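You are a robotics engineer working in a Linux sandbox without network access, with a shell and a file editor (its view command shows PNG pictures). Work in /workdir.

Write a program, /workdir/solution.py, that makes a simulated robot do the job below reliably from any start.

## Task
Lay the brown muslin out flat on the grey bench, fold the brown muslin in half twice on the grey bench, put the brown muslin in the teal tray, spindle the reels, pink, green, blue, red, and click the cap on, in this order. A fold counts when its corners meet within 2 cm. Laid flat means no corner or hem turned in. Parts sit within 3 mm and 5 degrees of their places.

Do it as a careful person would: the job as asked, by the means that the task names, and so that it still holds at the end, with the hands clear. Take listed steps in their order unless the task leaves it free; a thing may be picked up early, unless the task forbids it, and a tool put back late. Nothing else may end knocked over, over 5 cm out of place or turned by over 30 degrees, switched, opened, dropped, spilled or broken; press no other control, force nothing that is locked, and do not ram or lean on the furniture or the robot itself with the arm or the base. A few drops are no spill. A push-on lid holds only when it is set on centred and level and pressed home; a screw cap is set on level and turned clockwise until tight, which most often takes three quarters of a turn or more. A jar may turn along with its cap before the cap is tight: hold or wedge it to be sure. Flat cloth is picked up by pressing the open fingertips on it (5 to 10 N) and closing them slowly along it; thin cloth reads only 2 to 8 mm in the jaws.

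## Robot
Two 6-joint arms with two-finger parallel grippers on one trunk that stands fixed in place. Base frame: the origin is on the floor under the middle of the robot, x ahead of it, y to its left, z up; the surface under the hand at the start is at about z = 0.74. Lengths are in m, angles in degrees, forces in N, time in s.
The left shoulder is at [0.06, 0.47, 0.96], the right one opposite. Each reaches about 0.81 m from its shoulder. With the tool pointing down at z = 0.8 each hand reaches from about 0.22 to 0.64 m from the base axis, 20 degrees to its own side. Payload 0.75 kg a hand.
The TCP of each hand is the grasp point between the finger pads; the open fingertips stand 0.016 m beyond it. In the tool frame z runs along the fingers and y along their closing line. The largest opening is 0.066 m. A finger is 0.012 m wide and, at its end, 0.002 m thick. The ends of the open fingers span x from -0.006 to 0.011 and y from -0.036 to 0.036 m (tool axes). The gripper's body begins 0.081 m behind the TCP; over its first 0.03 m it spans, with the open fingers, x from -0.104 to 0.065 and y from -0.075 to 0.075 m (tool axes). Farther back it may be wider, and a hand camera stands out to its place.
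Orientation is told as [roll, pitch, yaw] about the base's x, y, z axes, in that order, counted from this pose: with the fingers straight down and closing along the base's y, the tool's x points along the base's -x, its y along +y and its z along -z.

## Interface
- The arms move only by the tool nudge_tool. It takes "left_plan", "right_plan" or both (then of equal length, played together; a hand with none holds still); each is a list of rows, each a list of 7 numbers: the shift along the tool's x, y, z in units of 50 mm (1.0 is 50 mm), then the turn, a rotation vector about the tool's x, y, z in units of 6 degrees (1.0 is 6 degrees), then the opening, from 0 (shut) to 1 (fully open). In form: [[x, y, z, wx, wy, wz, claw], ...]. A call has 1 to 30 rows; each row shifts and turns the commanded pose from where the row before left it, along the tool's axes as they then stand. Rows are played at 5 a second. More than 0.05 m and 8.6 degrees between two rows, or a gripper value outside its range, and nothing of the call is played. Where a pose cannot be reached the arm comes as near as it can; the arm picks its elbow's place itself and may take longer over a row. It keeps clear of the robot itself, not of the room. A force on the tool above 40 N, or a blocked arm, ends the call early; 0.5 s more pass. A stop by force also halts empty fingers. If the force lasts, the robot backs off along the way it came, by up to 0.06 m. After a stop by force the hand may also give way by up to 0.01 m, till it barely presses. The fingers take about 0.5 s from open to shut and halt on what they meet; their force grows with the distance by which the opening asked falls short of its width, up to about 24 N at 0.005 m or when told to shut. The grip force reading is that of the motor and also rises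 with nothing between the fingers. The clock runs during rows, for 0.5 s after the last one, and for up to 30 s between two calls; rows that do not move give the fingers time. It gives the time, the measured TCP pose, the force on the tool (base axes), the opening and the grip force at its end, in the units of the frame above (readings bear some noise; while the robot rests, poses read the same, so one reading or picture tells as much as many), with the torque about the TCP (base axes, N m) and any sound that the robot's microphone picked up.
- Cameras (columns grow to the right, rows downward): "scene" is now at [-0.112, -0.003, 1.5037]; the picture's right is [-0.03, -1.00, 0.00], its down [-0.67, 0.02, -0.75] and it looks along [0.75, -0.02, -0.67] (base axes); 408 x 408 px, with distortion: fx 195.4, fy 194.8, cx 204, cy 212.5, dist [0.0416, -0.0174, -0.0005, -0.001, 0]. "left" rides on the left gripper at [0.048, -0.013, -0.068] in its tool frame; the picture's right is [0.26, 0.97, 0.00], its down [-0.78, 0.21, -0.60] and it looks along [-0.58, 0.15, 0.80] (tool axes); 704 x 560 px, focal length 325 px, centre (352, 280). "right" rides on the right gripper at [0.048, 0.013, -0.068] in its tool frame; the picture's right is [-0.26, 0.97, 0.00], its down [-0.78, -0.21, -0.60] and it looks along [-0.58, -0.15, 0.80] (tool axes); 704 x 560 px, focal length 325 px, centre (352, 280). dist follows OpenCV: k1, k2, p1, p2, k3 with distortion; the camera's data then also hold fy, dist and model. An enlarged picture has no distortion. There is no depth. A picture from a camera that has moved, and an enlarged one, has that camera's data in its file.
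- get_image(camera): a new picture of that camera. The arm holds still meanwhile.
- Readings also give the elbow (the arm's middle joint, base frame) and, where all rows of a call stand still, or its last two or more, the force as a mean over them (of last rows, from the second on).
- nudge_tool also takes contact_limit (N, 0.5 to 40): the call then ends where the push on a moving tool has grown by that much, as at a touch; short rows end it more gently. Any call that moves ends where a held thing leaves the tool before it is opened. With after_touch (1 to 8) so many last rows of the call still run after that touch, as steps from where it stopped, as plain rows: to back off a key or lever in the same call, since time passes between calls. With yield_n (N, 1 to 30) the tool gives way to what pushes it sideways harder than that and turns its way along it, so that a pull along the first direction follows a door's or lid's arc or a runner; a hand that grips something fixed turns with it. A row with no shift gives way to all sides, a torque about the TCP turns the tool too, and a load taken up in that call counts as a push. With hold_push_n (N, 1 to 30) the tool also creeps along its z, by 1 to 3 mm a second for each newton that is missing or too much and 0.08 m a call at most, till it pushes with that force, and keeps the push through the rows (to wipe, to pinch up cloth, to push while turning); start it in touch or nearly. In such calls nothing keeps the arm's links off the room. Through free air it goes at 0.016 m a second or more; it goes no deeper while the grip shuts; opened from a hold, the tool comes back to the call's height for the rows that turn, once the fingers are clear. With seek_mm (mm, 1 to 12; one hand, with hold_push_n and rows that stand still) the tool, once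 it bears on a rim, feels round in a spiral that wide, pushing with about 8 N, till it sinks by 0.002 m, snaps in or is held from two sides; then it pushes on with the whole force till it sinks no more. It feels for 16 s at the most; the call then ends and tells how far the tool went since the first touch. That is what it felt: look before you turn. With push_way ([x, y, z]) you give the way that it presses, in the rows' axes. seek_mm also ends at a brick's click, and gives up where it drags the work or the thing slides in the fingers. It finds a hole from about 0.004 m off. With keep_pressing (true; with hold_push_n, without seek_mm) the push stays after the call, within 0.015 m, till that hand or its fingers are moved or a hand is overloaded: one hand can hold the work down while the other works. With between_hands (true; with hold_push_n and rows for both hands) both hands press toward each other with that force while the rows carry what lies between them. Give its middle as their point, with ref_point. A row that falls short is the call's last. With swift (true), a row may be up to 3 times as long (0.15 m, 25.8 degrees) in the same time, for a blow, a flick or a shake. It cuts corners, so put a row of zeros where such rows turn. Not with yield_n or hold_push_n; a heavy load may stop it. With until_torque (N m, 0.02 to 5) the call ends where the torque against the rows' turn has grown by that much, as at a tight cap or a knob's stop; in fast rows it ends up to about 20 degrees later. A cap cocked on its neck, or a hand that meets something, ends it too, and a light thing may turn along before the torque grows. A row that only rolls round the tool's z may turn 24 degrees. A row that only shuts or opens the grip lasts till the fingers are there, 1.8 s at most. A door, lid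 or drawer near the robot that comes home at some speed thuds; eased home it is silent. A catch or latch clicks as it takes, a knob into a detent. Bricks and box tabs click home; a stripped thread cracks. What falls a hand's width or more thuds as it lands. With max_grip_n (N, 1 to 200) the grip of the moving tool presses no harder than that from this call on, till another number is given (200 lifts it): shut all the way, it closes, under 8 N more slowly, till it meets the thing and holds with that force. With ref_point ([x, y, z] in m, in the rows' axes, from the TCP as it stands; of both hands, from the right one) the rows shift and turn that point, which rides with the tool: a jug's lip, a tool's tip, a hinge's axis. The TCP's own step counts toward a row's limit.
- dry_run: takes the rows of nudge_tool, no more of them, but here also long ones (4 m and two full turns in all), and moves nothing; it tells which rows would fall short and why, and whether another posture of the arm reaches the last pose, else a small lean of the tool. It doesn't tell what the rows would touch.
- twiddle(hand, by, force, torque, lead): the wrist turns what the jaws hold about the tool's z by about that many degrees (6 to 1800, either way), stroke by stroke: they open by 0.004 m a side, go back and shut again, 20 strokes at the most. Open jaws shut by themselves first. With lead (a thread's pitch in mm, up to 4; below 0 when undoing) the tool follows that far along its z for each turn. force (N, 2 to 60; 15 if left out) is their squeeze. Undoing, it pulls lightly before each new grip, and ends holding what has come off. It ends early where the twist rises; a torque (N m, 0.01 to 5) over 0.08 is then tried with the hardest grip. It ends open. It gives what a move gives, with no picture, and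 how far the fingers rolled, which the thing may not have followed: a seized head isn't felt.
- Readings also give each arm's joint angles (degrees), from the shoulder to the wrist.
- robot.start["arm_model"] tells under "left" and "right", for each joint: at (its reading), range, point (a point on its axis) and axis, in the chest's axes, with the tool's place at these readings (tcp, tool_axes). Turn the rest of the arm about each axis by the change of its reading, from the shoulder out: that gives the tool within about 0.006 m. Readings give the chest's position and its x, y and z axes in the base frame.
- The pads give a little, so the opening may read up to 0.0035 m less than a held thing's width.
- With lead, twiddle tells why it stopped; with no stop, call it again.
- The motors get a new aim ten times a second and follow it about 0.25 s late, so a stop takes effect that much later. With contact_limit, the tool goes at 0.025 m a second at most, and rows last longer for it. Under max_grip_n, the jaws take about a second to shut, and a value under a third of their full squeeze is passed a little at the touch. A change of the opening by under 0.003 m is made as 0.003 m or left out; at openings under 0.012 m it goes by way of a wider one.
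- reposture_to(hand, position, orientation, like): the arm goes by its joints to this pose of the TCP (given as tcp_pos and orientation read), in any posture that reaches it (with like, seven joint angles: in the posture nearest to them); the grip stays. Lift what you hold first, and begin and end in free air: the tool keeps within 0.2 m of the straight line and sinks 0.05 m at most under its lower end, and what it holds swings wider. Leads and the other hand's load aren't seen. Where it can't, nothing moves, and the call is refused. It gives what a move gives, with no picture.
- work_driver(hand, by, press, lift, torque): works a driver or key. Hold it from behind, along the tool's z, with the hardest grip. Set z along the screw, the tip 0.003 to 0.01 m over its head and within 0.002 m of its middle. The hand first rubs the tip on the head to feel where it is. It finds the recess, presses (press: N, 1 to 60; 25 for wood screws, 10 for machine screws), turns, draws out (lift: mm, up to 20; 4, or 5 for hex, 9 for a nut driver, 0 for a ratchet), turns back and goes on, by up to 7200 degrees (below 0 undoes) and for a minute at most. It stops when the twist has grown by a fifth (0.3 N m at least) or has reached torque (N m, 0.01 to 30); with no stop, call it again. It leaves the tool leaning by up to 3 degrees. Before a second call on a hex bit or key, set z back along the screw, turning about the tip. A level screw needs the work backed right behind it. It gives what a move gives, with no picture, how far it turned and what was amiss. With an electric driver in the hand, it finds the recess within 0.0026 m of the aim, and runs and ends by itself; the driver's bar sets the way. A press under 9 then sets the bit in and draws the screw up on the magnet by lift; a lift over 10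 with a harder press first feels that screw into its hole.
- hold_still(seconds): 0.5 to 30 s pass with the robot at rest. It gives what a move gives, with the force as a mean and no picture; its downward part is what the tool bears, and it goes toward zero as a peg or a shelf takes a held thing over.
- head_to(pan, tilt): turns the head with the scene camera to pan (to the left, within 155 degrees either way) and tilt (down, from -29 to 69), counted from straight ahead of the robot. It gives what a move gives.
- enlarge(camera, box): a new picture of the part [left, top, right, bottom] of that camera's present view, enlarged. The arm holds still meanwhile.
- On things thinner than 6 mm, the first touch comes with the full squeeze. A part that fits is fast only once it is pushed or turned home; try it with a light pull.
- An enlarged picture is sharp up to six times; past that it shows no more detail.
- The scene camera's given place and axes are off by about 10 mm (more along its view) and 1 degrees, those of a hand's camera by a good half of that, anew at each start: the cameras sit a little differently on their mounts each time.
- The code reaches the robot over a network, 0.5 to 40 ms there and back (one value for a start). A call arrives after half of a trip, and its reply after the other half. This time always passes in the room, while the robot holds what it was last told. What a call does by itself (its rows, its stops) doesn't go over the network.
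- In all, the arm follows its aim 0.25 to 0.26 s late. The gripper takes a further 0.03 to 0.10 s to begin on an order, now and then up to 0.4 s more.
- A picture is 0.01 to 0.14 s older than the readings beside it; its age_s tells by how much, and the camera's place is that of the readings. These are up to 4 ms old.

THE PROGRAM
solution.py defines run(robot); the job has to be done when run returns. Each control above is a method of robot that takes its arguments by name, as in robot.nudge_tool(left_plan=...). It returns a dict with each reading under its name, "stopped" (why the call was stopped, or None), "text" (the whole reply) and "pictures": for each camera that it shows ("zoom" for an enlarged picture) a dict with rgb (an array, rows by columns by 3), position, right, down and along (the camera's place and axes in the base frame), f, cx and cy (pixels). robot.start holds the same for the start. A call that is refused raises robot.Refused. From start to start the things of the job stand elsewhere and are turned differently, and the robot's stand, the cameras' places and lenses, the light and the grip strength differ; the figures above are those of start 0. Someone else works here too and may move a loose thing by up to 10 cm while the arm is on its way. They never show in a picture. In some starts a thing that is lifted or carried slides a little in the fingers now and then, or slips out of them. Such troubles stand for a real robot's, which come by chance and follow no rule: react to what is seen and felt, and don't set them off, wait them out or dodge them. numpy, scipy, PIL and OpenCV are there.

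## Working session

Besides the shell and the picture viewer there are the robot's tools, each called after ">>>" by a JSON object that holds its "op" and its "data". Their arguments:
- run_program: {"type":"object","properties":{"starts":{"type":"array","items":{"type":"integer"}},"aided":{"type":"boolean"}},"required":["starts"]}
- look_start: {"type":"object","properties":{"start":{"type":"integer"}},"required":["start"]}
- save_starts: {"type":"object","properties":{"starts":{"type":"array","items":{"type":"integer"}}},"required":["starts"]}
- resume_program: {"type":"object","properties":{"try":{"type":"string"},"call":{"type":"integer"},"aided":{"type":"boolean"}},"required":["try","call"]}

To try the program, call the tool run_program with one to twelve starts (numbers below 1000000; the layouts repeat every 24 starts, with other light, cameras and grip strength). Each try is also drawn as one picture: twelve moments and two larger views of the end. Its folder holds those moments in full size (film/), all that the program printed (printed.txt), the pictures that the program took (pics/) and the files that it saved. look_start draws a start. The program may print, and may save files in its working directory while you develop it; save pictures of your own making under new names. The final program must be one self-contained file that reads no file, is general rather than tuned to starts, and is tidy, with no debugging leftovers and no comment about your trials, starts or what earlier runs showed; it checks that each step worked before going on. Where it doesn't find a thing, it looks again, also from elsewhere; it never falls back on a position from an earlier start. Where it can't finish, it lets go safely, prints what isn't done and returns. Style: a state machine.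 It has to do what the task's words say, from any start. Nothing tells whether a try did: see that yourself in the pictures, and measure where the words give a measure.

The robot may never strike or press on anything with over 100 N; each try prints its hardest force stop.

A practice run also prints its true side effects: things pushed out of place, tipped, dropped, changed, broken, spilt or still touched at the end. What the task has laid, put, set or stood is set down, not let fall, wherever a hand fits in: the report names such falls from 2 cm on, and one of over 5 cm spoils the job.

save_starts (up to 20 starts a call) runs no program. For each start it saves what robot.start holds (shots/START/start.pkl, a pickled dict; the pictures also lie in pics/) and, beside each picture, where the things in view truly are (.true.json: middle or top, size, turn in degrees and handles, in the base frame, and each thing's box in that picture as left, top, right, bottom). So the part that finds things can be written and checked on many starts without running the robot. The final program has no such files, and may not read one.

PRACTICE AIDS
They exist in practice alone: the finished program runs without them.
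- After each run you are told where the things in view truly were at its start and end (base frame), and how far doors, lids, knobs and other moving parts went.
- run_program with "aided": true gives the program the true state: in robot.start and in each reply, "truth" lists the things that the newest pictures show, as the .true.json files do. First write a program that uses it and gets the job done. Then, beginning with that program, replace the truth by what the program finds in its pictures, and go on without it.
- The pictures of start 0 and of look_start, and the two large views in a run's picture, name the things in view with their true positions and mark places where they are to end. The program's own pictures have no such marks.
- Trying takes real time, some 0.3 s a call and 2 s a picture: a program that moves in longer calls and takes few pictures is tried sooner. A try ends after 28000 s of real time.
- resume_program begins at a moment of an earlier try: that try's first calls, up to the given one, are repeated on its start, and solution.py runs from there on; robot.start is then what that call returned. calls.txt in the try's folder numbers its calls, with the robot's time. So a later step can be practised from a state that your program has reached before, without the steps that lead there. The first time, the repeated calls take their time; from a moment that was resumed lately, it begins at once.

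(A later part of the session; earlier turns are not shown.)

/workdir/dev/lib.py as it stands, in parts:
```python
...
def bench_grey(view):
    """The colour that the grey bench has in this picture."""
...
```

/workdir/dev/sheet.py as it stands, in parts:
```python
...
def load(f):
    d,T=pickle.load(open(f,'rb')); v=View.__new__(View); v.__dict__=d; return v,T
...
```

```bash
cd /workdir && ls runs | tail -30 && ls runs/024_start14 && cat runs/024_start14/log.txt | tail -40 && ls shots | head -30 && cat shots/0/pics/*scene.true.json | head -80
```

```text
008_start7
009_start12
009_start2
009_start22
009_start4
009_start7
009_start9
010_start12
010_start4
010_start9
011_start4
011_start9
012_start4
013_start4
014_start0
014_start1
014_start14
014_start17
014_start4
014_start9
015_start14
016_start14
017_start14
018_start14
019_start14
020_start14
021_start14
022_start14
023_start14
024_start14
calls.txt
ck.txt
ck_0173_fold1.pkl
f1_b.pkl
f1_b.png
f1_bleft.pkl
f1_bleft.png
f1_bright.pkl
f1_bright.png
f1_d.pkl
f1_d.png
f1_dleft.pkl
f1_dleft.png
f1_dright.pkl
f1_dright.png
f1_rleft.pkl
f1_rleft.png
f1_rright.pkl
f1_rright.png
f1a_left0.pkl
f1a_left0.png
f1a_left1.pkl
f1a_left1.png
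f1a_left2.pkl
f1a_left2.png
f1a_right0.pkl
f1a_right0.png
f1a_right1.pkl
f1a_right1.png
f1a_right2.pkl
f1a_right2.png
f2a_left0.pkl
f2a_left0.png
f2a_left1.pkl
f2a_left1.png
f2a_left2.pkl
f2a_left2.png
f2a_right0.pkl
f2a_right0.png
f2a_right1.pkl
f2a_right1.png
f2a_right2.pkl
f2a_right2.png
f2b_right0.pkl
f2b_right0.png
f2b_right1.pkl
f2b_right1.png
f2b_right2.pkl
f2b_right2.png
f2c_right0.pkl
f2c_right0.png
f2c_right1.pkl
f2c_right1.png
f2c_right2.pkl
f2c_right2.png
f2d_right0.pkl
f2d_right0.png
f2d_right1.pkl
f2d_right1.png
f2d_right2.pkl
f2d_right2.png
film
film.png
log.txt
pics
printed.txt
s173.pkl
s173.png
solution.py
   [147 t234.3] left tip[0.2999, 0.2467, 0.7607] lean1 F[0.6, -1.0, -1.7] w0.0015 grip 29.0 [[-7.0, 6.0, 0.0], [-3.0, 4.0, 0.0], [-4.0, 3.0, 0.0], [-0.0, 3.0, 17.0]]
f1a right [0.307, -0.074] 45 0
   [154 t242.0] right tip[0.3066, -0.0735, 0.7439] lean0 F[-0.5, 0.6, 4.7] w0.0555 grip 0.2 [[0.0, 0.0, 0.0], [0.0, 0.0, 0.0], [0.0, 0.0, 0.0], [0.0, 0.0, 0.0]]
   [156 t244.7] right tip[0.3027, -0.0706, 0.7439] lean0 F[-1.2, 0.1, 7.2] w0.0139 grip 0.0 [[3.0, 0.0, -1.0], [-8.0, -2.0, 0.0], [-2.0, -2.0, 0.0], [-1.0, -2.0, 0.0]]
   [159 t247.2] right tip[0.2989, -0.0726, 0.7581] lean1 F[0.9, 3.8, -3.0] w0.002 grip 29.8 [[-5.0, 2.0, 14.0], [-15.0, -4.0, 0.0], [-3.0, -3.0, 0.0], [-1.0, -3.0, 1.0]]
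f1_b [[0.256, -0.087, 0.936], [0.489, -0.09, 0.742], [0.472, 0.263, 0.741], [0.255, 0.251, 0.946]] [0.0015, 0.002] [[0.263, 0.239, 0.938], [0.267, -0.075, 0.938]]
goal left [0.436, 0.254]
goal right [0.453, -0.081]
f1_d [[0.441, -0.082, 0.773], [0.49, -0.091, 0.741], [0.471, 0.263, 0.741], [0.427, 0.256, 0.777]] [0.0014, 0.002] [[0.434, 0.245, 0.769], [0.451, -0.07, 0.775]]
s173 corners [[0.515, -0.082, 0.749], [0.49, -0.091, 0.741], [0.471, 0.263, 0.741], [0.5, 0.255, 0.753]] open 0.51 top 0.756 area 0.52
== checkpoint 173 fold1 260.5
f2a left [0.345, -0.084] -100 12
   [181 t269.6] left tip[0.3462, -0.0836, 0.7439] lean12 F[-2.9, 2.5, 6.7] w0.0604 grip 0.1 [[0.0, 0.0, 0.0], [0.0, 0.0, 0.0], [0.0, 0.0, 0.0], [0.0, 0.0, 0.0]]
   [183 t272.3] left tip[0.35, -0.0809, 0.7438] lean12 F[0.7, -0.1, 5.4] w0.0142 grip 0.3 [[-21.0, -18.0, -3.0], [-23.0, -9.0, 0.0], [-1.0, -6.0, 0.0], [-1.0, -7.0, 0.0]]
   [186 t279.2] left tip[0.3465, -0.0772, 0.7518] lean11 F[3.4, -6.0, -1.5] w0.0022 grip 29.3 [[-26.0, -22.0, -5.0], [-27.0, -11.0, 0.0], [-1.0, -8.0, 0.0], [-2.0, -9.0, 0.0]]
f2a right [0.462, -0.09] 135 0
   [196 t289.4] right tip[0.4444, -0.1381, 0.8732] lean0 F[-3.3, -2.6, 0.0] w0.062 grip 0.1 [[0.0, 0.0, 0.0], [0.0, 0.0, 0.0], [0.0, 0.0, 0.0], [0.0, 0.0, 0.0]]
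   [198 t291.1] right tip[0.4457, -0.1365, 0.8707] lean0 F[0.6, 0.6, 0.2] w0.014 grip 0.0 [[0.0, 0.0, 0.0], [0.0, 0.0, 0.0], [0.0, 0.0, 0.0], [0.0, 0.0, 0.0]]
   [201 t293.4] right tip[0.4462, -0.1371, 0.8865] lean1 F[0.0, 1.0, -3.1] w0.0 grip 22.3 [[0.0, 0.0, 0.0], [0.0, 0.0, 0.0], [0.0, 0.0, 0.0], [0.0, 0.0, 0.0]]
f2b right [0.463, -0.09] 135 0
   [211 t299.6] right tip[0.4535, -0.1202, 0.8901] lean1 F[-2.8, -1.9, 1.0] w0.0621 grip 0.0 [[0.0, 0.0, 0.0], [0.0, 0.0, 0.0], [0.0, 0.0, 0.0], [0.0, 0.0, 0.0]]
   [213 t300.9] right tip[0.4547, -0.1186, 0.8898] lean1 F[-1.2, -0.7, 0.9] w0.0142 grip 0.0 [[0.0, 0.0, 0.0], [0.0, 0.0, 0.0], [0.0, 0.0, 0.0], [0.0, 0.0, 0.0]]
   [216 t303.2] right tip[0.4542, -0.1199, 0.9059] lean1 F[1.0, -0.7, -1.9] w0.0 grip 21.9 [[0.0, 0.0, 0.0], [0.0, 0.0, 0.0], [0.0, 0.0, 0.0], [0.0, 0.0, 0.0]]
f2c right [0.463, -0.09] 135 0
   [226 t309.6] right tip[0.4616, -0.103, 0.8929] lean2 F[-2.3, -2.4, 0.9] w0.0619 grip 0.0 [[0.0, 0.0, 0.0], [0.0, 0.0, 0.0], [0.0, 0.0, 0.0], [0.0, 0.0, 0.0]]
   [228 t310.8] right tip[0.4631, -0.1016, 0.8927] lean2 F[0.2, -1.3, 0.6] w0.0139 grip 0.0 [[0.0, 0.0, 0.0], [0.0, 0.0, 0.0], [0.0, 0.0, 0.0], [0.0, 0.0, 0.0]]
   [231 t313.1] right tip[0.4628, -0.1017, 0.9097] lean1 F[0.0, -0.9, -2.0] w0.0 grip 22.6 [[0.0, -1.0, 0.0], [0.0, 0.0, 0.0], [0.0, 0.0, 0.0], [0.0, 0.0, 0.0]]
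f2d right [0.463, -0.09] 135 0
   [241 t319.8] right tip[0.4647, -0.0942, 0.8962] lean2 F[-1.1, -1.2, 0.1] w0.062 grip 0.1 [[0.0, 0.0, 0.0], [0.0, 0.0, 0.0], [0.0, 0.0, 0.0], [0.0, 0.0, 0.0]]
   [243 t321.0] right tip[0.4645, -0.0931, 0.8953] lean2 F[-1.3, -1.1, 0.6] w0.03 grip 0.0 [[0.0, 0.0, 0.0], [0.0, 0.0, 0.0], [0.0, 0.0, 0.0], [0.0, 0.0, 0.0]]
   [246 t323.3] right tip[0.4651, -0.0937, 0.9132] lean2 F[-0.2, -0.9, -1.6] w0.0 grip 22.5 [[0.0, 0.0, 0.0], [0.0, 0.0, 0.0], [0.0, 0.0, 0.0], [0.0, 0.0, 0.0]]
Traceback (most recent call last):
  File "solution.py", line 1311, in run
    try: getattr(job,s)()
         ~~~~~~~~~~~~~~^^
  File "solution.py", line 1305, in fold2
    self.over('f2',G,{'right':lambda C:(C[2]+C[3])[:2]/2,'left':lambda C:(C[2]+C[3])[:2]/2+b-tip(45)},toward(90),0.2,{h:np.array([G[h][0][0],self.yr-0.03]) for h in HANDS})
                                                                                                                                  ~~~~^^^
TypeError: 'NoneType' object is not subscriptable

0
1
10
11
12
13
14
15
16
17
18
19
2
20
21
22
23
3
4
5
6
7
8
9
{"time_s": 0.0, "things": [{"name": "brown muslin", "centre": [0.532, -0.039, 0.761], "corners": [[0.465, -0.104, 0.747], [0.537, -0.135, 0.744], [0.596, 0.055, 0.744], [0.536, 0.086, 0.741]], "top_z": 0.809, "own_corners": [[0.489, -0.046, 0.741], [0.537, -0.135, 0.744], [0.537, 0.036, 0.764], [0.536, 0.086, 0.741]], "lies_open": 0.18, "box": [183, 226, 227, 248]}, {"name": "grey bench", "top": [0.68, 0.035, 0.74], "size": [1.4, 0.78], "yaw": -90.0}, {"name": "tray", "top": [0.504, 0.28, 0.745], "size": [0.24, 0.24], "yaw": -84.0}, {"name": "pink lace reel", "centre": [0.429, -0.33, 0.76], "size": [0.056, 0.056, 0.022], "yaw": 25.0, "tilt": 0, "foot_top_z": [0.749, 0.771], "box": [266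, 245, 279, 257]}, {"name": "green lace reel", "centre": [0.359, -0.155, 0.756], "size": [0.052, 0.052, 0.022], "yaw": -7.0, "tilt": 12, "foot_top_z": [0.739, 0.773], "box": [230, 259, 242, 272]}, {"name": "blue lace reel", "centre": [0.46, -0.222, 0.76], "size": [0.048, 0.048, 0.022], "yaw": -90.0, "tilt": 0, "foot_top_z": [0.749, 0.771], "box": [242, 241, 253, 252]}, {"name": "red lace reel", "centre": [0.305, -0.319, 0.756], "size": [0.044, 0.044, 0.022], "yaw": -143.0, "tilt": 15, "foot_top_z": [0.738, 0.775], "box": [272, 270, 284, 282]}, {"name": "wooden end cap", "centre": [0.639, -0.286, 0.748], "size": [0.022, 0.022, 0.017], "yaw": 97.0, "tilt": 0, "foot_top_z": [0.74, 0.757]}, {"name": "small project board", "centre": [0.47, -0.27, 0.744], "size": [0.19, 0.3, 0.009], "yaw": -90.0, "tilt": 0, "foot_top_z": [0.74, 0.749], "box": [233, 223, 287, 276]}, {"name": "teal tray", "centre": [0.504, 0.28, 0.755], "size": [0.25, 0.25, 0.03], "yaw": -84.0, "tilt": 0, "foot_top_z": [0.74, 0.77], "box": [109, 220, 169, 269]}, {"name": "reel spindle", "centre": [0.56, -0.245, 0.805], "size": [0.084, 0.084, 0.112], "yaw": -90.0, "tilt": 0, "foot_top_z": [0.749, 0.861], "box": [240, 216, 256, 238]}]}
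```

View /workdir/start0/pics/000_scene.png

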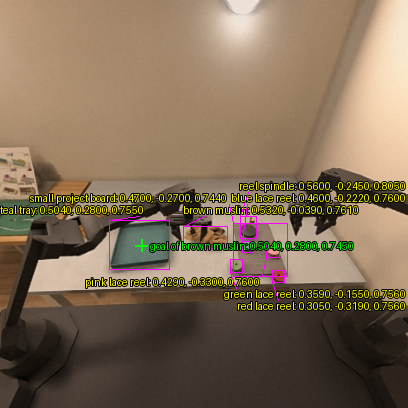

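```bash
cd /workdir && ./m 3 420 runs/024_start14/f1_b.png runs/024_start14/f1_d.png runs/024_start14/s173.png runs/024_start14/f1_dleft.png runs/024_start14/f1_rleft.png runs/024_start14/f2a_left0.png && cat runs/024_start14/printed.txt | head -20; python - <<'E'
import pickle
s=pickle.load(open('/workdir/shots/0/start.pkl','rb'))
print(s.keys()); print(s['arm_model']['left'])
E
```

```text
dict_keys(['stopped', 'text', 'time_s', 'left_tcp_pos', 'left_orientation', 'left_contact_force', 'left_torque', 'left_opening', 'left_grip_force', 'left_joint angles', 'left_elbow', 'right_tcp_pos', 'right_orientation', 'right_contact_force', 'right_torque', 'right_opening', 'right_grip_force', 'right_joint angles', 'right_elbow', 'chest position', 'chest axes', 'head pan, tilt', 'pictures', 'arm_model'])
{'at': [56.47, 37.19, 0.0, 53.0, -0.01, 90.95, 56.11], 'range': [[-175.0, 175.0], [-104.0, 70.0], [0.0, 0.0], [2.0, 178.0], [-175.0, 175.0], [-105.0, 126.0], [-175.0, 175.0]], 'point': [[0.06, 0.47, -0.0481], [0.06, 0.47, 0.0], [0.06, 0.47, 0.0], [0.1864, 0.2793, 0.203], [0.2968, 0.1126, 0.2023], [0.3521, 0.0292, 0.202], [0.3509, 0.031, 0.0973]], 'axis': [[0.0, 0.0, -1.0], [0.8336, 0.5523, 0.0], [0.0, 0.0, 0.0], [0.8336, 0.5523, 0.0], [-0.5523, 0.8336, 0.0033], [0.8336, 0.5523, 0.0002], [0.0109, -0.0168, 0.9998]], 'slides': [False, False, False, False, False, False, False], 'tcp': [0.35, 0.0326, 0.0023], 'tool_axes': [[-0.9999, 0.0054, 0.0102], [0.0056, 0.9998, 0.0167], [-0.0101, 0.0168, -0.9998]]}
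```

View /workdir/view/a.png

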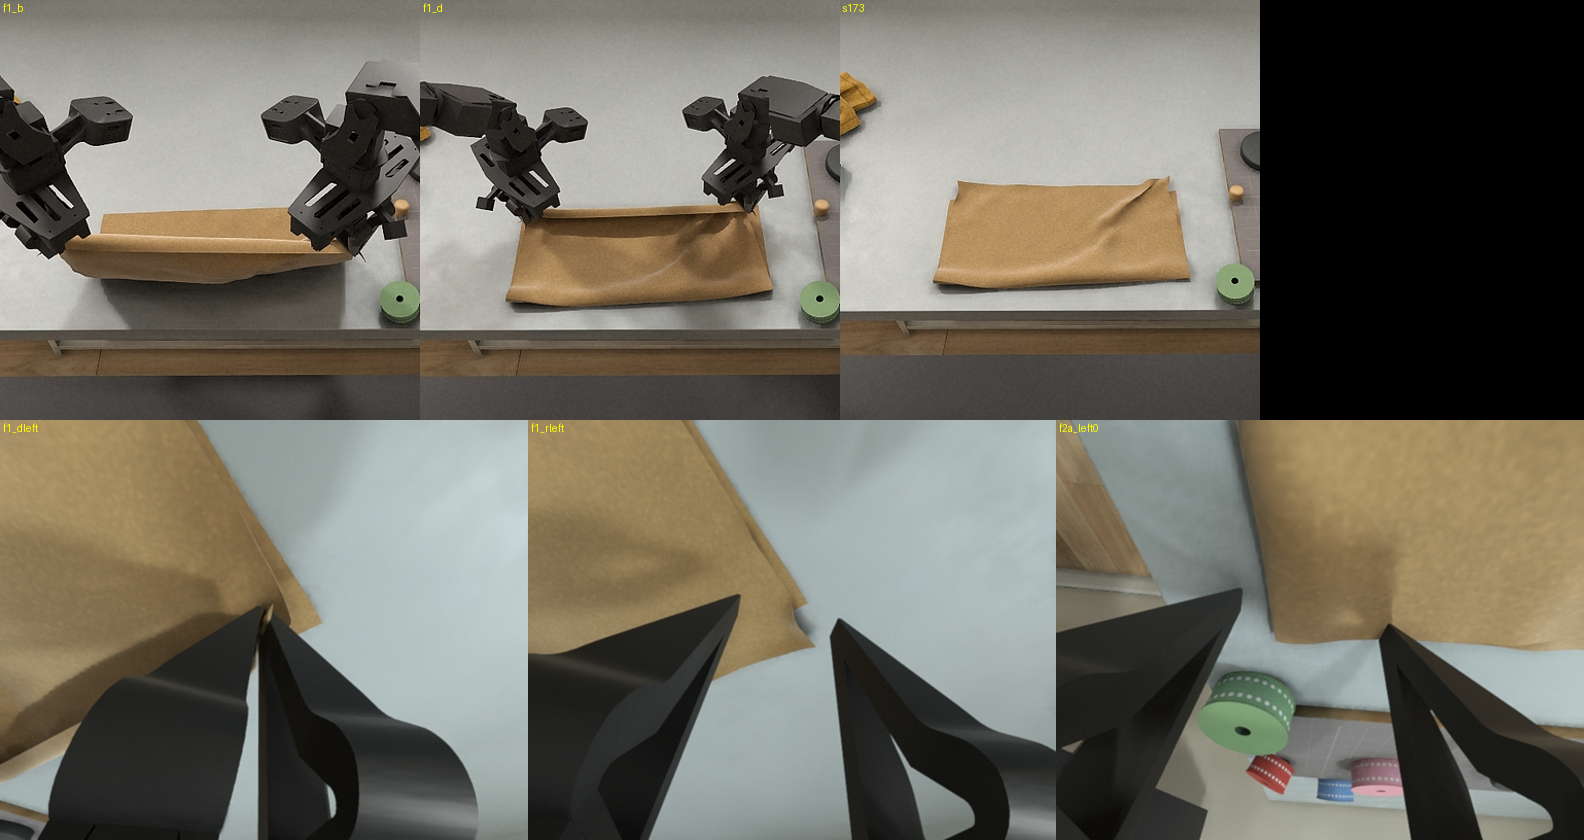

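```bash
cd /workdir && for s in 0 1 14 17 4 9; do echo "== $s"; cat runs/014_start$s/ck.txt | cut -d' ' -f1-3 | tr '\n' ';'; echo; grep -E "^s[0-9]|TROUBLE|Trouble" runs/014_start$s/log.txt | cut -c1-220; done; ./m 6 260 $(for s in 0 1 14 4; do ls runs/014_start$s/[sk][0-9]*.png | sed 's/.*\/\([sk]\)\([0-9]*\).png/\2 &/' | sort | cut -d' ' -f2 | head -6; done)
```

```text
== 0
45 survey 66.3;66 first 111.9;93 cross 152.8;126 hem 200.9;159 hem2 247.9;160 end 247.9;
s046 corners [[0.488, -0.049, 0.741], [0.535, -0.139, 0.744], [0.537, 0.032, 0.764], [0.536, 0.082, 0.741]] open 0.18 top 0.809 area 0.21
s094 corners [[0.435, 0.015, 0.744], [0.522, -0.05, 0.741], [0.443, 0.186, 0.742], [0.475, 0.334, 0.742]] open 0.39 top 0.784 area 0.47
s127 corners [[0.304, -0.109, 0.76], [0.58, -0.09, 0.741], [0.631, 0.235, 0.741], [0.281, 0.217, 0.741]] open 0.92 top 0.76 area 1.03
TROUBLE the muslin slipped out of the fingers
s160 corners [[0.333, -0.11, 0.744], [0.639, -0.096, 0.741], [0.664, 0.237, 0.741], [0.397, 0.201, 0.741]] open 0.85 top 0.767 area 0.94
== 1
45 survey 65.3;
s046 corners [[0.44, -0.01, 0.741], [0.493, -0.1, 0.745], [0.474, 0.095, 0.772], [0.445, 0.132, 0.742]] open 0.2 top 0.805 area 0.22
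    raise Trouble("the fingers did not catch the muslin")
<run_path>.Trouble: the fingers did not catch the muslin
== 14
45 survey 66.5;65 first 106.0;92 cross 146.6;104 hem 174.6;135 hem2 222.7;136 end 222.7;
s046 corners [[0.503, 0.063, 0.741], [0.558, -0.036, 0.756], [0.501, 0.122, 0.789], [0.49, 0.206, 0.746]] open 0.18 top 0.806 area 0.23
s093 corners [[0.323, 0.134, 0.742], [0.572, -0.088, 0.761], [0.37, 0.179, 0.746], [0.537, 0.387, 0.748]] open 0.51 top 0.773 area 0.6
TROUBLE the fingers did not catch the muslin
s105 corners [[0.323, 0.134, 0.742], [0.572, -0.088, 0.761], [0.37, 0.179, 0.746], [0.531, 0.388, 0.746]] open 0.51 top 0.769 area 0.6
s136 corners [[0.302, -0.092, 0.741], [0.651, -0.092, 0.741], [0.637, 0.265, 0.741], [0.292, 0.254, 0.752]] open 0.96 top 0.752 area 1.08
== 17

== 4
45 survey 65.9;
s046 corners [[0.487, -0.029, 0.741], [0.489, -0.156, 0.745], [0.514, 0.019, 0.781], [0.592, 0.082, 0.741]] open 0.19 top 0.806 area 0.22
    raise Trouble("the fingers did not catch the muslin")
<run_path>.Trouble: the fingers did not catch the muslin
== 9
45 survey 67.5;72 first 116.0;
s046 corners [[0.46, 0.074, 0.741], [0.533, -0.011, 0.751], [0.492, 0.116, 0.781], [0.508, 0.218, 0.746]] open 0.18 top 0.815 area 0.23
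    raise Trouble(f"the {hand} hand cannot reach {np.round(tip, 2)}")
<run_path>.Trouble: the right hand cannot reach [0.3  0.26 1.2 ]cat: runs/014_start17/ck.txt: No such file or directory
```

View /workdir/view/a.png

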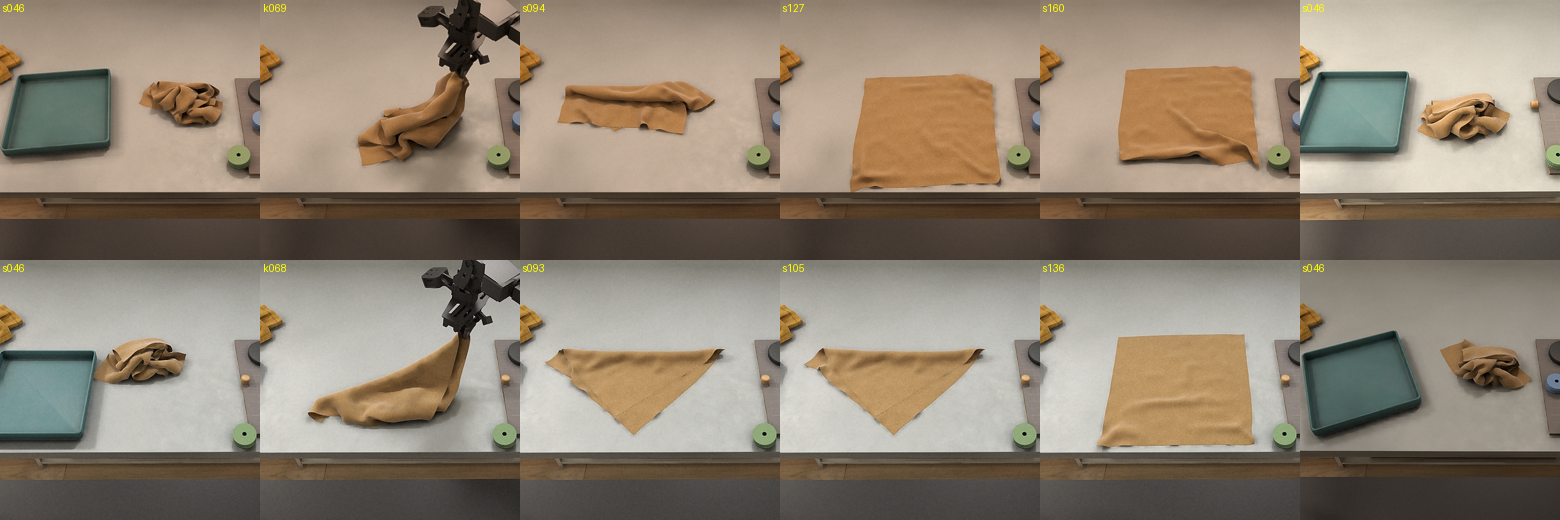

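```bash
cd /workdir && ./m 4 330 runs/024_start14/f1_bleft.png runs/024_start14/f1_bright.png runs/024_start14/f1_dleft.png runs/024_start14/f1_dright.png runs/024_start14/f1a_left0.png runs/024_start14/f1a_right0.png $(ls runs/014_start14/h*.png | head -6); cat dev/sheet.py; cat runs/014_start14/log.txt | cut -c1-200 | sed -n 1,60p
```

```text
import sys,pickle; sys.path.insert(0,'/workdir/dev')
from lib import *
def load(f):
    d,T=pickle.load(open(f,'rb')); v=View.__new__(View); v.__dict__=d; return v,T
if __name__=='__main__':
  for k,f in enumerate(sys.argv[1:]):
    v,T=load(f); front=T['small project board']['centre'][0]-0.19
    sh=Sheet(v,front,np.array([0.45,0.05])); im=sh.chart.draw(v,v.rgb,0.742).copy()
    for u in sh.chart.to_cells(sh.edge): im[int(round(u[1])),int(round(u[0]))]=(0,255,0)
    for t in sh.tips():
        u=sh.chart.to_cells(t['point']).astype(int); cv2.circle(im,tuple(u),4,(255,0,0),1)
    for c in T['brown muslin']['own_corners']: cv2.circle(im,tuple(sh.chart.to_cells(np.array(c)).astype(int)),2,(0,0,255),-1)
    a,b=sh.chart.to_cells(np.array([[front,-0.2],[front+0.45,0.45]])).astype(int)
    cv2.imwrite(f'/tmp/sh{k:02d}.png',np.ascontiguousarray(im[a[1]:b[1],a[0]:b[0]].transpose(1,0,2)[::-1,::-1,::-1]))
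    print(f,round(sh.area/CLOTH_SIDE**2,2),[(np.round(t['point'],3).tolist(),round(t['angle']),round(t['crooked']*1000,1)) for t in sh.tips()])
{'left': 0.8419117647058824, 'right': 0.8009049773755657, 'scene': 0.8111111111111111} [ 0.47190965 -0.26895056  0.10116829] [0.43354383 0.32594379 0.08749633] [ 0.28163907 -0.67300752  0.13559022]
spindle [ 0.55190965 -0.24295056]
== checkpoint 45 survey 66.5
s046 corners [[0.503, 0.063, 0.741], [0.558, -0.036, 0.756], [0.501, 0.122, 0.789], [0.49, 0.206, 0.746]] open 0.18 top 0.806 area 0.23
  pressed [0.5531, -0.0185] [51 t80.7] right tip[0.5527, -0.0195, 0.7454] lean30 F[2.8, 4.0, 9.5] w0.0318
  shut [53 t83.4] right tip[0.5497, -0.0197, 0.7452] lean29 F[-0.2, -0.7, 8.0] w0.0016
  lifted [54 t84.9] right tip[0.548, -0.0215, 0.7514] lean29 F[6.1, 4.6, -1.9] w0.0016
  tray gripped [60 t95.8] left tip[0.4319, 0.4446, 0.7517] lean0 F[-2.8, -0.9, 4.1] w0.0047
  tray slid [62 t101.0] left tip[0.4139, 0.6956, 0.7516] lean0 F[-2.1, -6.2, 6.4] w0.0047
== checkpoint 65 first 106.0
  pressed [0.3803, 0.2526] [73 t120.4] left tip[0.3767, 0.2543, 0.7446] lean1 F[1.3, -0.2, 4.8] w0.0316
   STOP 74 stopped in row 3 (left hand): the held thing left the tool; the commanded pose is now the measured one
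  shut [75 t123.0] left tip[0.3767, 0.2535, 0.7449] lean1 F[-0.3, 0.3, 2.9] w0.0018
  lifted [76 t124.3] left tip[0.3757, 0.254, 0.7613] lean1 F[0.6, 0.4, -2.9] w0.0018
   stretch 0.254 0.014 [3.7, -2.8, 1.3] [4.4, 5.9, 2.5]
   stretch 0.276 0.022 [3.8, -4.3, 0.7] [4.2, 6.5, 3.5]
   stretch 0.298 0.021 [3.2, -2.8, 1.8] [4.4, 5.7, 1.7]
   stretch 0.318 0.02 [4.2, -2.2, 1.8] [3.7, 6.4, 3.5]
   stretch 0.336 0.018 [3.3, -2.0, 1.7] [3.5, 5.7, 2.3]
   stretch 0.356 0.02 [2.9, -2.3, 1.3] [3.2, 5.3, 1.6]
   stretch 0.379 0.022 [4.2, -0.9, 1.7] [3.6, 4.4, 1.2]
   stretch 0.398 0.019 [3.7, -2.9, 1.7] [3.8, 4.7, 1.2]
   stretch 0.416 0.018 [3.6, -2.7, 2.2] [3.2, 4.3, 1.2]
   stretch 0.432 0.016 [2.9, -4.0, 1.5] [3.1, 5.9, 2.0]
== checkpoint 92 cross 146.6
s093 corners [[0.323, 0.134, 0.742], [0.572, -0.088, 0.761], [0.37, 0.179, 0.746], [0.537, 0.387, 0.748]] open 0.51 top 0.773 area 0.6
  hem [0.54, 0.387] [0.325, 0.135] 2.1 [3.7, 5.0]
  hem [0.325, 0.135] [0.589, -0.081] 3.9 [3.6, 6.0]
  pressed [0.5444, 0.3569] [99 t155.5] left tip[0.5438, 0.357, 0.7442] lean0 F[1.5, -0.6, 9.2] w0.0319
  shut [101 t167.4] left tip[0.542, 0.357, 0.7443] lean0 F[1.5, -0.2, 10.3] w0.0
  lifted [102 t168.7] left tip[0.5381, 0.3581, 0.754] lean2 F[3.5, -1.0, -2.2] w0.0
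TROUBLE the fingers did not catch the muslin
== checkpoint 104 hem 174.6
s105 corners [[0.323, 0.134, 0.742], [0.572, -0.088, 0.761], [0.37, 0.179, 0.746], [0.531, 0.388, 0.746]] open 0.51 top 0.769 area 0.6
  hem [0.533, 0.387] [0.325, 0.135] 2.8 [3.5, 5.1]
  hem [0.325, 0.135] [0.589, -0.081] 3.9 [3.6, 6.0]
  pressed [0.5414, 0.3572] [110 t182.4] left tip[0.5412, 0.3578, 0.7443] lean0 F[2.6, -0.7, 8.1] w0.0321
  shut [112 t185.1] left tip[0.5393, 0.3578, 0.7445] lean0 F[0.7, 0.0, 8.5] w0.0019
  lifted [113 t186.4] left tip[0.5339, 0.3583, 0.7522] lean2 F[0.9, -0.6, -2.8] w0.0019
  pressed [0.3491, 0.1288] [120 t196.2] right tip[0.3498, 0.1284, 0.7465] lean24 F[-0.1, -2.3, 6.6] w0.0317
  shut [122 t199.6] right tip[0.3503, 0.1304, 0.7467] lean24 F[-0.4, -0.9, 10.5] w0.0016
  lifted [123 t201.1] right tip[0.3488, 0.1263, 0.7479] lean23 F[3.2, 6.3, -2.5] w0.0016
   stretch 0.287 0.015 [6.8, -3.8, 4.3] [5.3, 5.6, 4.3]
   stretch 0.303 0.016 [6.3, -5.4, 4.4] [6.1, 7.1, 3.7]
   stretch 0.307 0.004 [5.6, -8.1, 3.6] [5.7, 8.3, 3.6]
== checkpoint 135 hem2 222.7
s136 corners [[0.302, -0.092, 0.741], [0.651, -0.092, 0.741], [0.637, 0.265, 0.741], [0.292, 0.254, 0.752]] open 0.96 top 0.752 area 1.08
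== checkpoint 136 end 222.7
```

View /workdir/view/a.png

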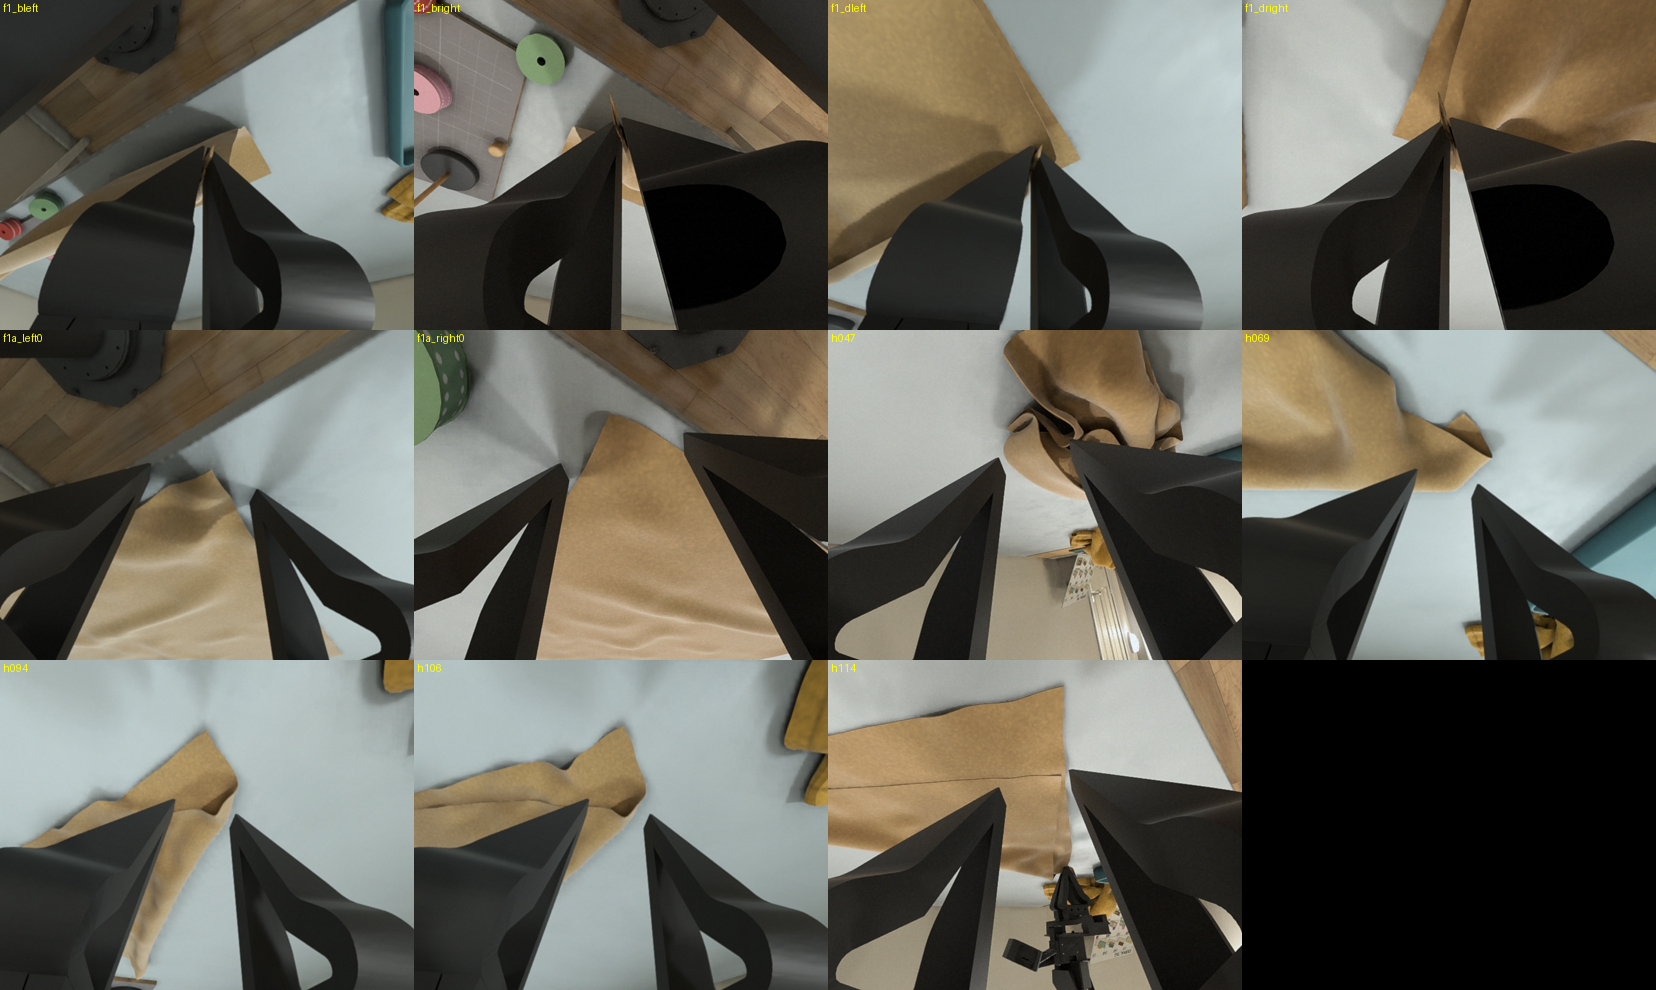

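```bash
cd /workdir && ./m 6 300 runs/014_start14/[ab][0-9]*.png runs/014_start0/[ab][0-9]*.png runs/013_start4/[abs][0-9]*.png runs/012_start4/[abs][0-9]*.png; python - <<'E'
import sys; sys.path.insert(0,'/workdir/dev')
from sheet import *
import glob
for f in sorted(glob.glob('runs/014_start14/h*.pkl')+glob.glob('runs/024_start14/f1_[bdr]left.pkl')+glob.glob('runs/024_start14/f1_[bdr]right.pkl')+glob.glob('runs/014_start0/h*.pkl')):
    v,T=load(f); print(f,bench_grey(v))
for f in sorted(glob.glob('runs/014_start*/[ab][0-9]*.pkl')):
    v,T=load(f); print(f,T['brown muslin']['own_corners'])
E
```

```text
runs/014_start0/h047.pkl [179. 171. 159.]
runs/014_start0/h070.pkl [168. 124.  84.]
runs/014_start0/h095.pkl [172. 156. 141.]
runs/014_start0/h103.pkl [200. 190. 176.]
runs/014_start0/h128.pkl [188. 161. 144.]
runs/014_start0/h139.pkl [189. 172. 160.]
runs/014_start14/h047.pkl [179. 181. 174.]
runs/014_start14/h069.pkl [171. 184. 181.]
runs/014_start14/h094.pkl [168. 179. 178.]
runs/014_start14/h106.pkl [157.  168.5 167. ]
runs/014_start14/h114.pkl [166. 144. 107.]
runs/024_start14/f1_bleft.pkl [108. 108.  91.]
runs/024_start14/f1_bright.pkl [80. 75. 68.]
runs/024_start14/f1_dleft.pkl [130. 119. 100.]
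runs/024_start14/f1_dright.pkl [47. 45. 39.]
runs/024_start14/f1_rleft.pkl [150. 162. 160.]
runs/024_start14/f1_rright.pkl [186. 188. 182.]
runs/014_start0/a119.pkl [[0.432, -0.094, 1.14], [0.43, -0.087, 0.804], [0.44, 0.243, 0.819], [0.424, 0.219, 1.127]]
runs/014_start0/a153.pkl [[0.417, -0.117, 1.098], [0.434, -0.079, 0.828], [0.45, 0.243, 0.827], [0.422, 0.231, 1.097]]
runs/014_start0/b122.pkl [[0.318, -0.092, 0.767], [0.584, -0.088, 0.741], [0.638, 0.24, 0.741], [0.296, 0.216, 0.745]]
runs/014_start14/a128.pkl [[0.442, -0.098, 1.12], [0.471, -0.092, 0.808], [0.46, 0.257, 0.823], [0.423, 0.232, 1.142]]
runs/014_start14/b131.pkl [[0.328, -0.097, 0.745], [0.656, -0.093, 0.741], [0.638, 0.264, 0.741], [0.308, 0.233, 0.769]]
```

View /workdir/view/a.png

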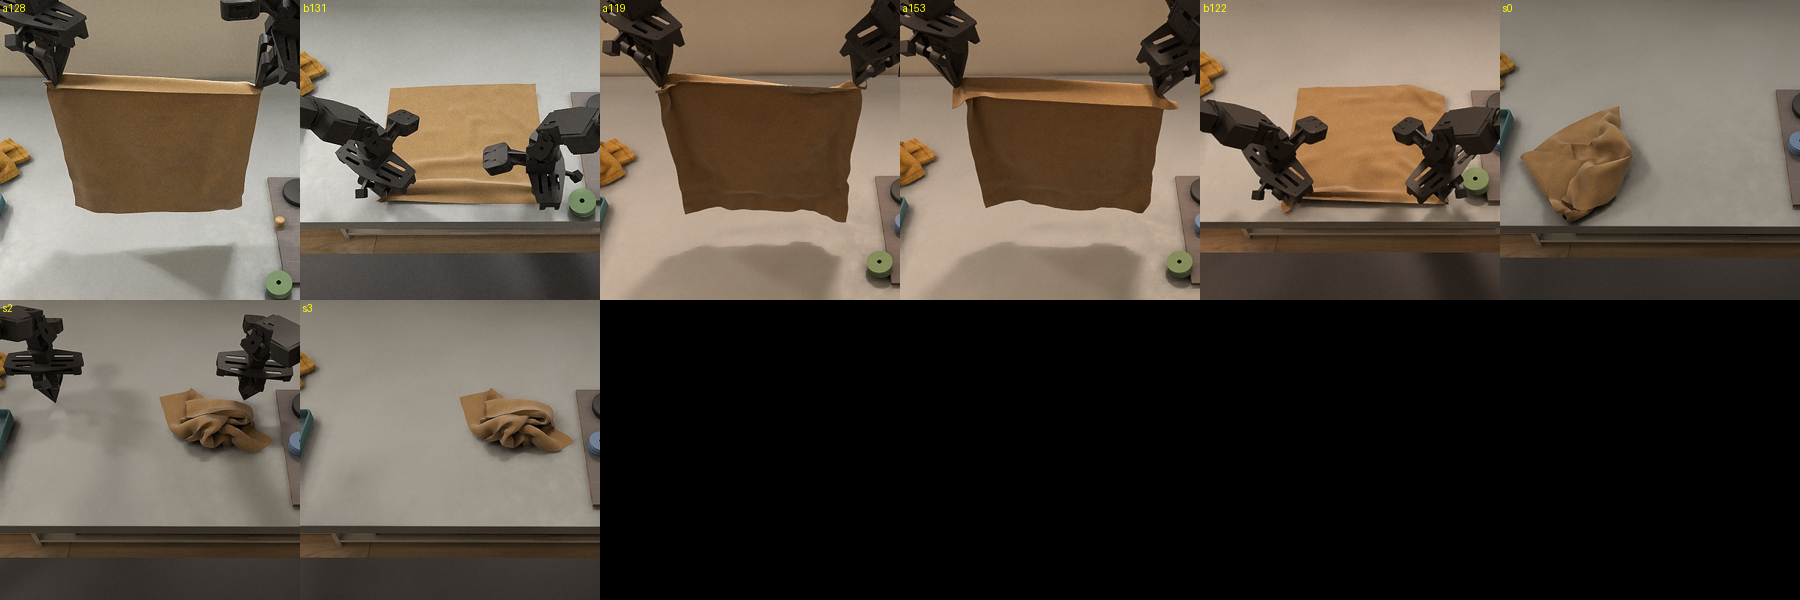

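```bash
cd /workdir && export OMP_NUM_THREADS=1; rm -f /tmp/sh*.png; python dev/sheet.py runs/014_start14/s136.pkl runs/014_start0/s127.pkl runs/014_start0/s160.pkl runs/024_start14/s173.pkl runs/018_start14/s173.pkl runs/014_start14/s093.pkl runs/014_start0/s094.pkl runs/024_start14/f1_b.pkl; ./m 4 400 /tmp/sh*.png
```

```text
runs/014_start14/s136.pkl 0.99 [([0.647, -0.088], 93, np.float64(1.2)), ([0.634, 0.263], 95, np.float64(2.7)), ([0.299, 0.254], 89, np.float64(4.2)), ([0.301, -0.089], 90, np.float64(3.2))]
runs/014_start0/s127.pkl 0.95 [([0.602, -0.114], 118, np.float64(1.8)), ([0.627, 0.234], 96, np.float64(1.4)), ([0.281, 0.217], 80, np.float64(3.5)), ([0.301, -0.107], 101, np.float64(2.9))]
runs/014_start0/s160.pkl 0.86 [([0.646, -0.114], 123, np.float64(2.8)), ([0.66, 0.237], 96, np.float64(1.5)), ([0.363, 0.21], 103, np.float64(2.5)), ([0.343, -0.11], 66, np.float64(7.8))]
runs/024_start14/s173.pkl 0.52 [([0.513, -0.073], 91, np.float64(8.1)), ([0.506, 0.253], 88, np.float64(3.0)), ([0.324, 0.259], 98, np.float64(2.6)), ([0.331, -0.098], 93, np.float64(1.9))]
runs/018_start14/s173.pkl 0.54 [([0.518, -0.083], 91, np.float64(2.1)), ([0.5, 0.26], 88, np.float64(3.4)), ([0.308, 0.243], 113, np.float64(7.5)), ([0.342, -0.104], 93, np.float64(3.2))]
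runs/014_start14/s093.pkl 0.55 [([0.588, -0.081], 64, np.float64(2.7)), ([0.588, 0.355], 116, np.float64(3.4)), ([0.54, 0.387], 90, np.float64(2.4)), ([0.326, 0.135], 91, np.float64(1.9))]
runs/014_start0/s094.pkl 0.43 [([0.601, 0.336], 84, np.float64(3.5)), ([0.476, 0.331], 100, np.float64(2.2)), ([0.437, 0.018], 90, np.float64(2.0)), ([0.543, -0.064], 86, np.float64(4.6))]
runs/024_start14/f1_b.pkl 0.34 [([0.425, -0.089], 79, np.float64(8.7)), ([0.481, -0.011], 101, np.float64(5.1)), ([0.47, 0.259], 99, np.float64(2.8)), ([0.416, 0.312], 91, np.float64(9.3))]
```

View /workdir/view/a.png

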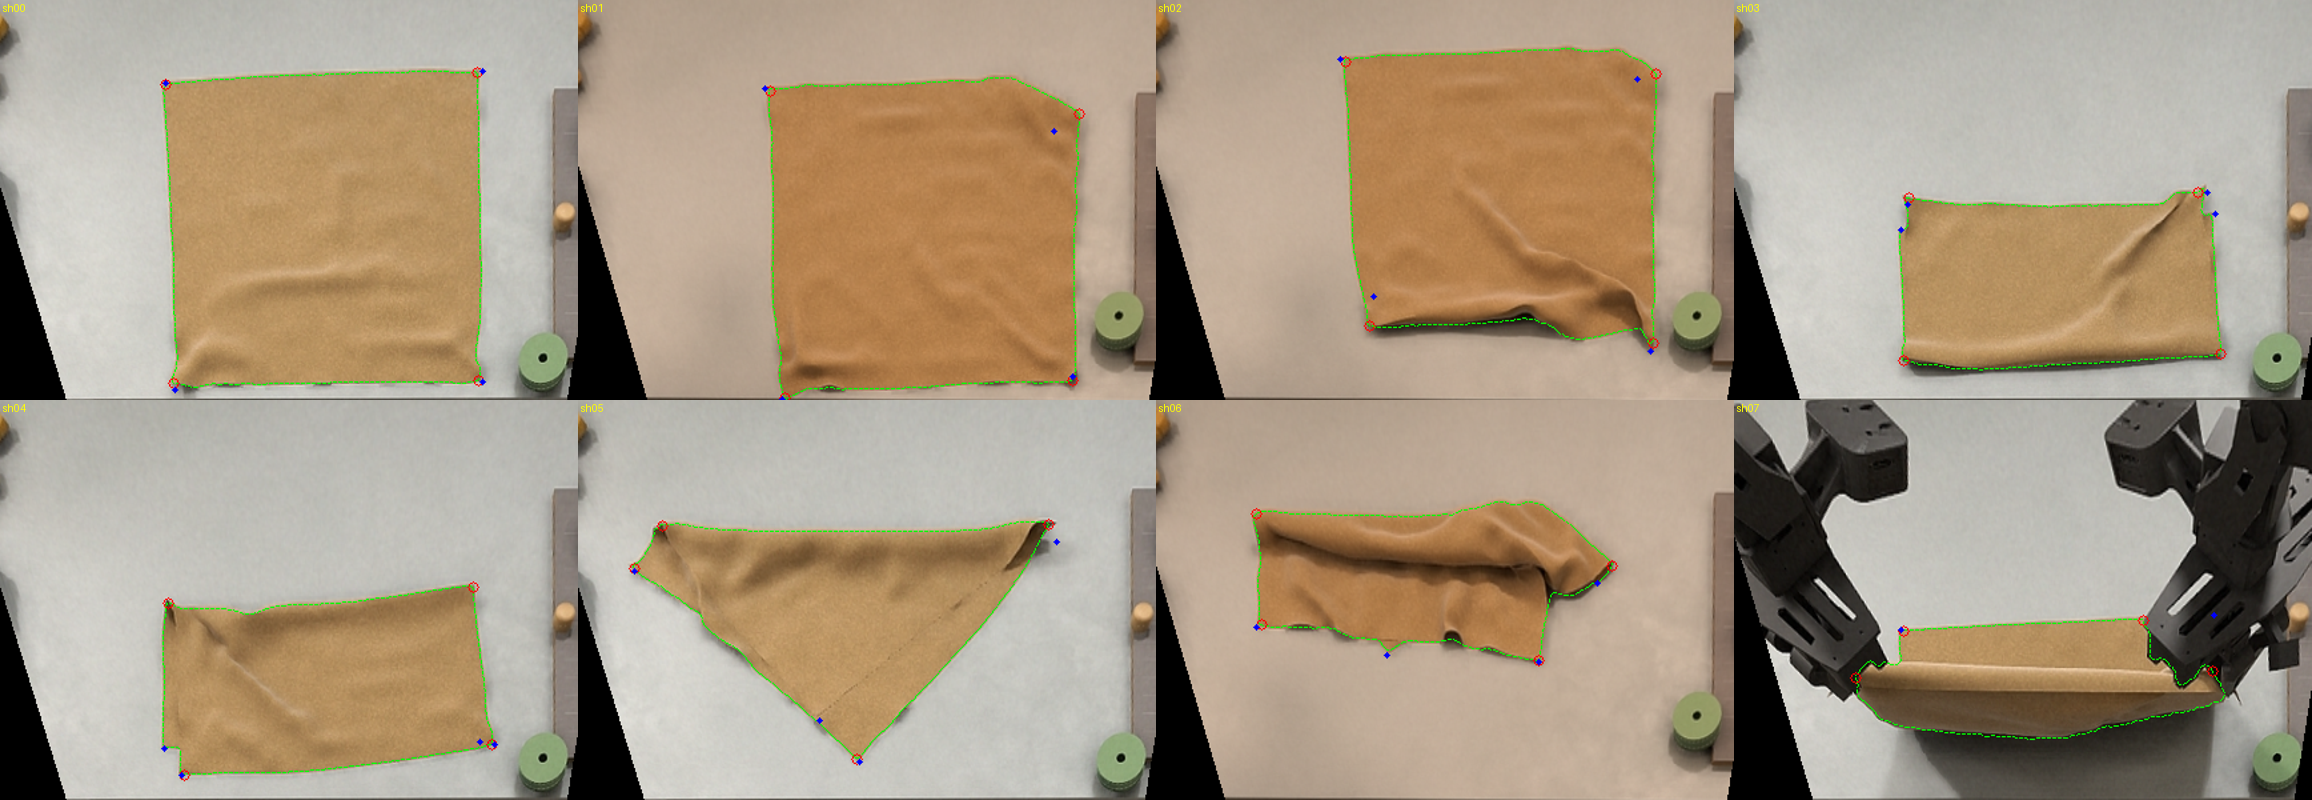

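```bash
cd /workdir && python - <<'E'
import json,glob,numpy as np
for s in range(24):
    T={}
    for f in glob.glob(f'shots/{s}/pics/*.true.json'):
        for t in json.load(open(f))['things']: T[t['name']]=t
    m=T['brown muslin']; tr=T['teal tray']; c=T.get('wooden end cap',{})
    ymax=max(p[1] for p in m['corners'])
    print(s,'cloth',m['centre'][:2],'ymax',ymax,'tray',tr['centre'][:2],tr['yaw'],'over',round(ymax-(tr['centre'][1]-0.125),3),'cap',c.get('centre'),c.get('tilt'),c.get('yaw'),'brd',T['small project board']['centre'][0], 'reels',[(T[n]['centre'][:2],T[n]['tilt']) for n in T if 'lace' in n])
E
```

```text
0 cloth [0.532, -0.039] ymax 0.086 tray [0.504, 0.28] -84.0 over -0.069 cap [0.639, -0.286, 0.748] 0 97.0 brd 0.47 reels [([0.429, -0.33], 0), ([0.359, -0.155], 12), ([0.46, -0.222], 0), ([0.305, -0.319], 15)]
1 cloth [0.48, 0.016] ymax 0.132 tray [0.506, 0.293] -91.0 over -0.036 cap [0.519, -0.163, 0.751] 87 178.0 brd 0.47 reels [([0.473, -0.341], 0), ([0.354, -0.195], 0), ([0.304, -0.316], 14), ([0.383, -0.383], 14)]
2 cloth [0.5, 0.065] ymax 0.212 tray [0.396, 0.291] -95.0 over 0.046 cap [0.625, -0.27, 0.751] 92 -59.0 brd 0.42 reels [([0.44, -0.332], 12), ([0.287, -0.113], 15), ([0.394, -0.2], 0), ([0.303, -0.245], 0)]
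3 cloth [0.53, 0.102] ymax 0.237 tray [0.429, 0.311] -101.0 over 0.051 cap [0.52, -0.285, 0.757] 0 -90.0 brd 0.42 reels [([0.403, -0.218], 0), ([0.301, -0.189], 0), ([0.389, -0.111], 15), ([0.415, -0.324], 19)]
4 cloth [0.516, -0.039] ymax 0.088 tray [0.472, 0.279] -68.0 over -0.066 cap [0.588, -0.315, 0.757] 0 -99.0 brd 0.47 reels [([0.507, -0.347], 0), ([0.311, -0.229], 16), ([0.453, -0.206], 0), ([0.422, -0.308], 0)]
5 cloth [0.541, 0.033] ymax 0.15 tray [0.406, 0.294] -93.0 over -0.019 cap [0.431, -0.112, 0.751] 87 -144.0 brd 0.42 reels [([0.419, -0.328], 13), ([0.293, -0.109], 13), ([0.497, -0.281], 0), ([0.326, -0.219], 0)]Traceback (most recent call last):
  File "<stdin>", line 6, in <module>
KeyError: 'teal tray'
```

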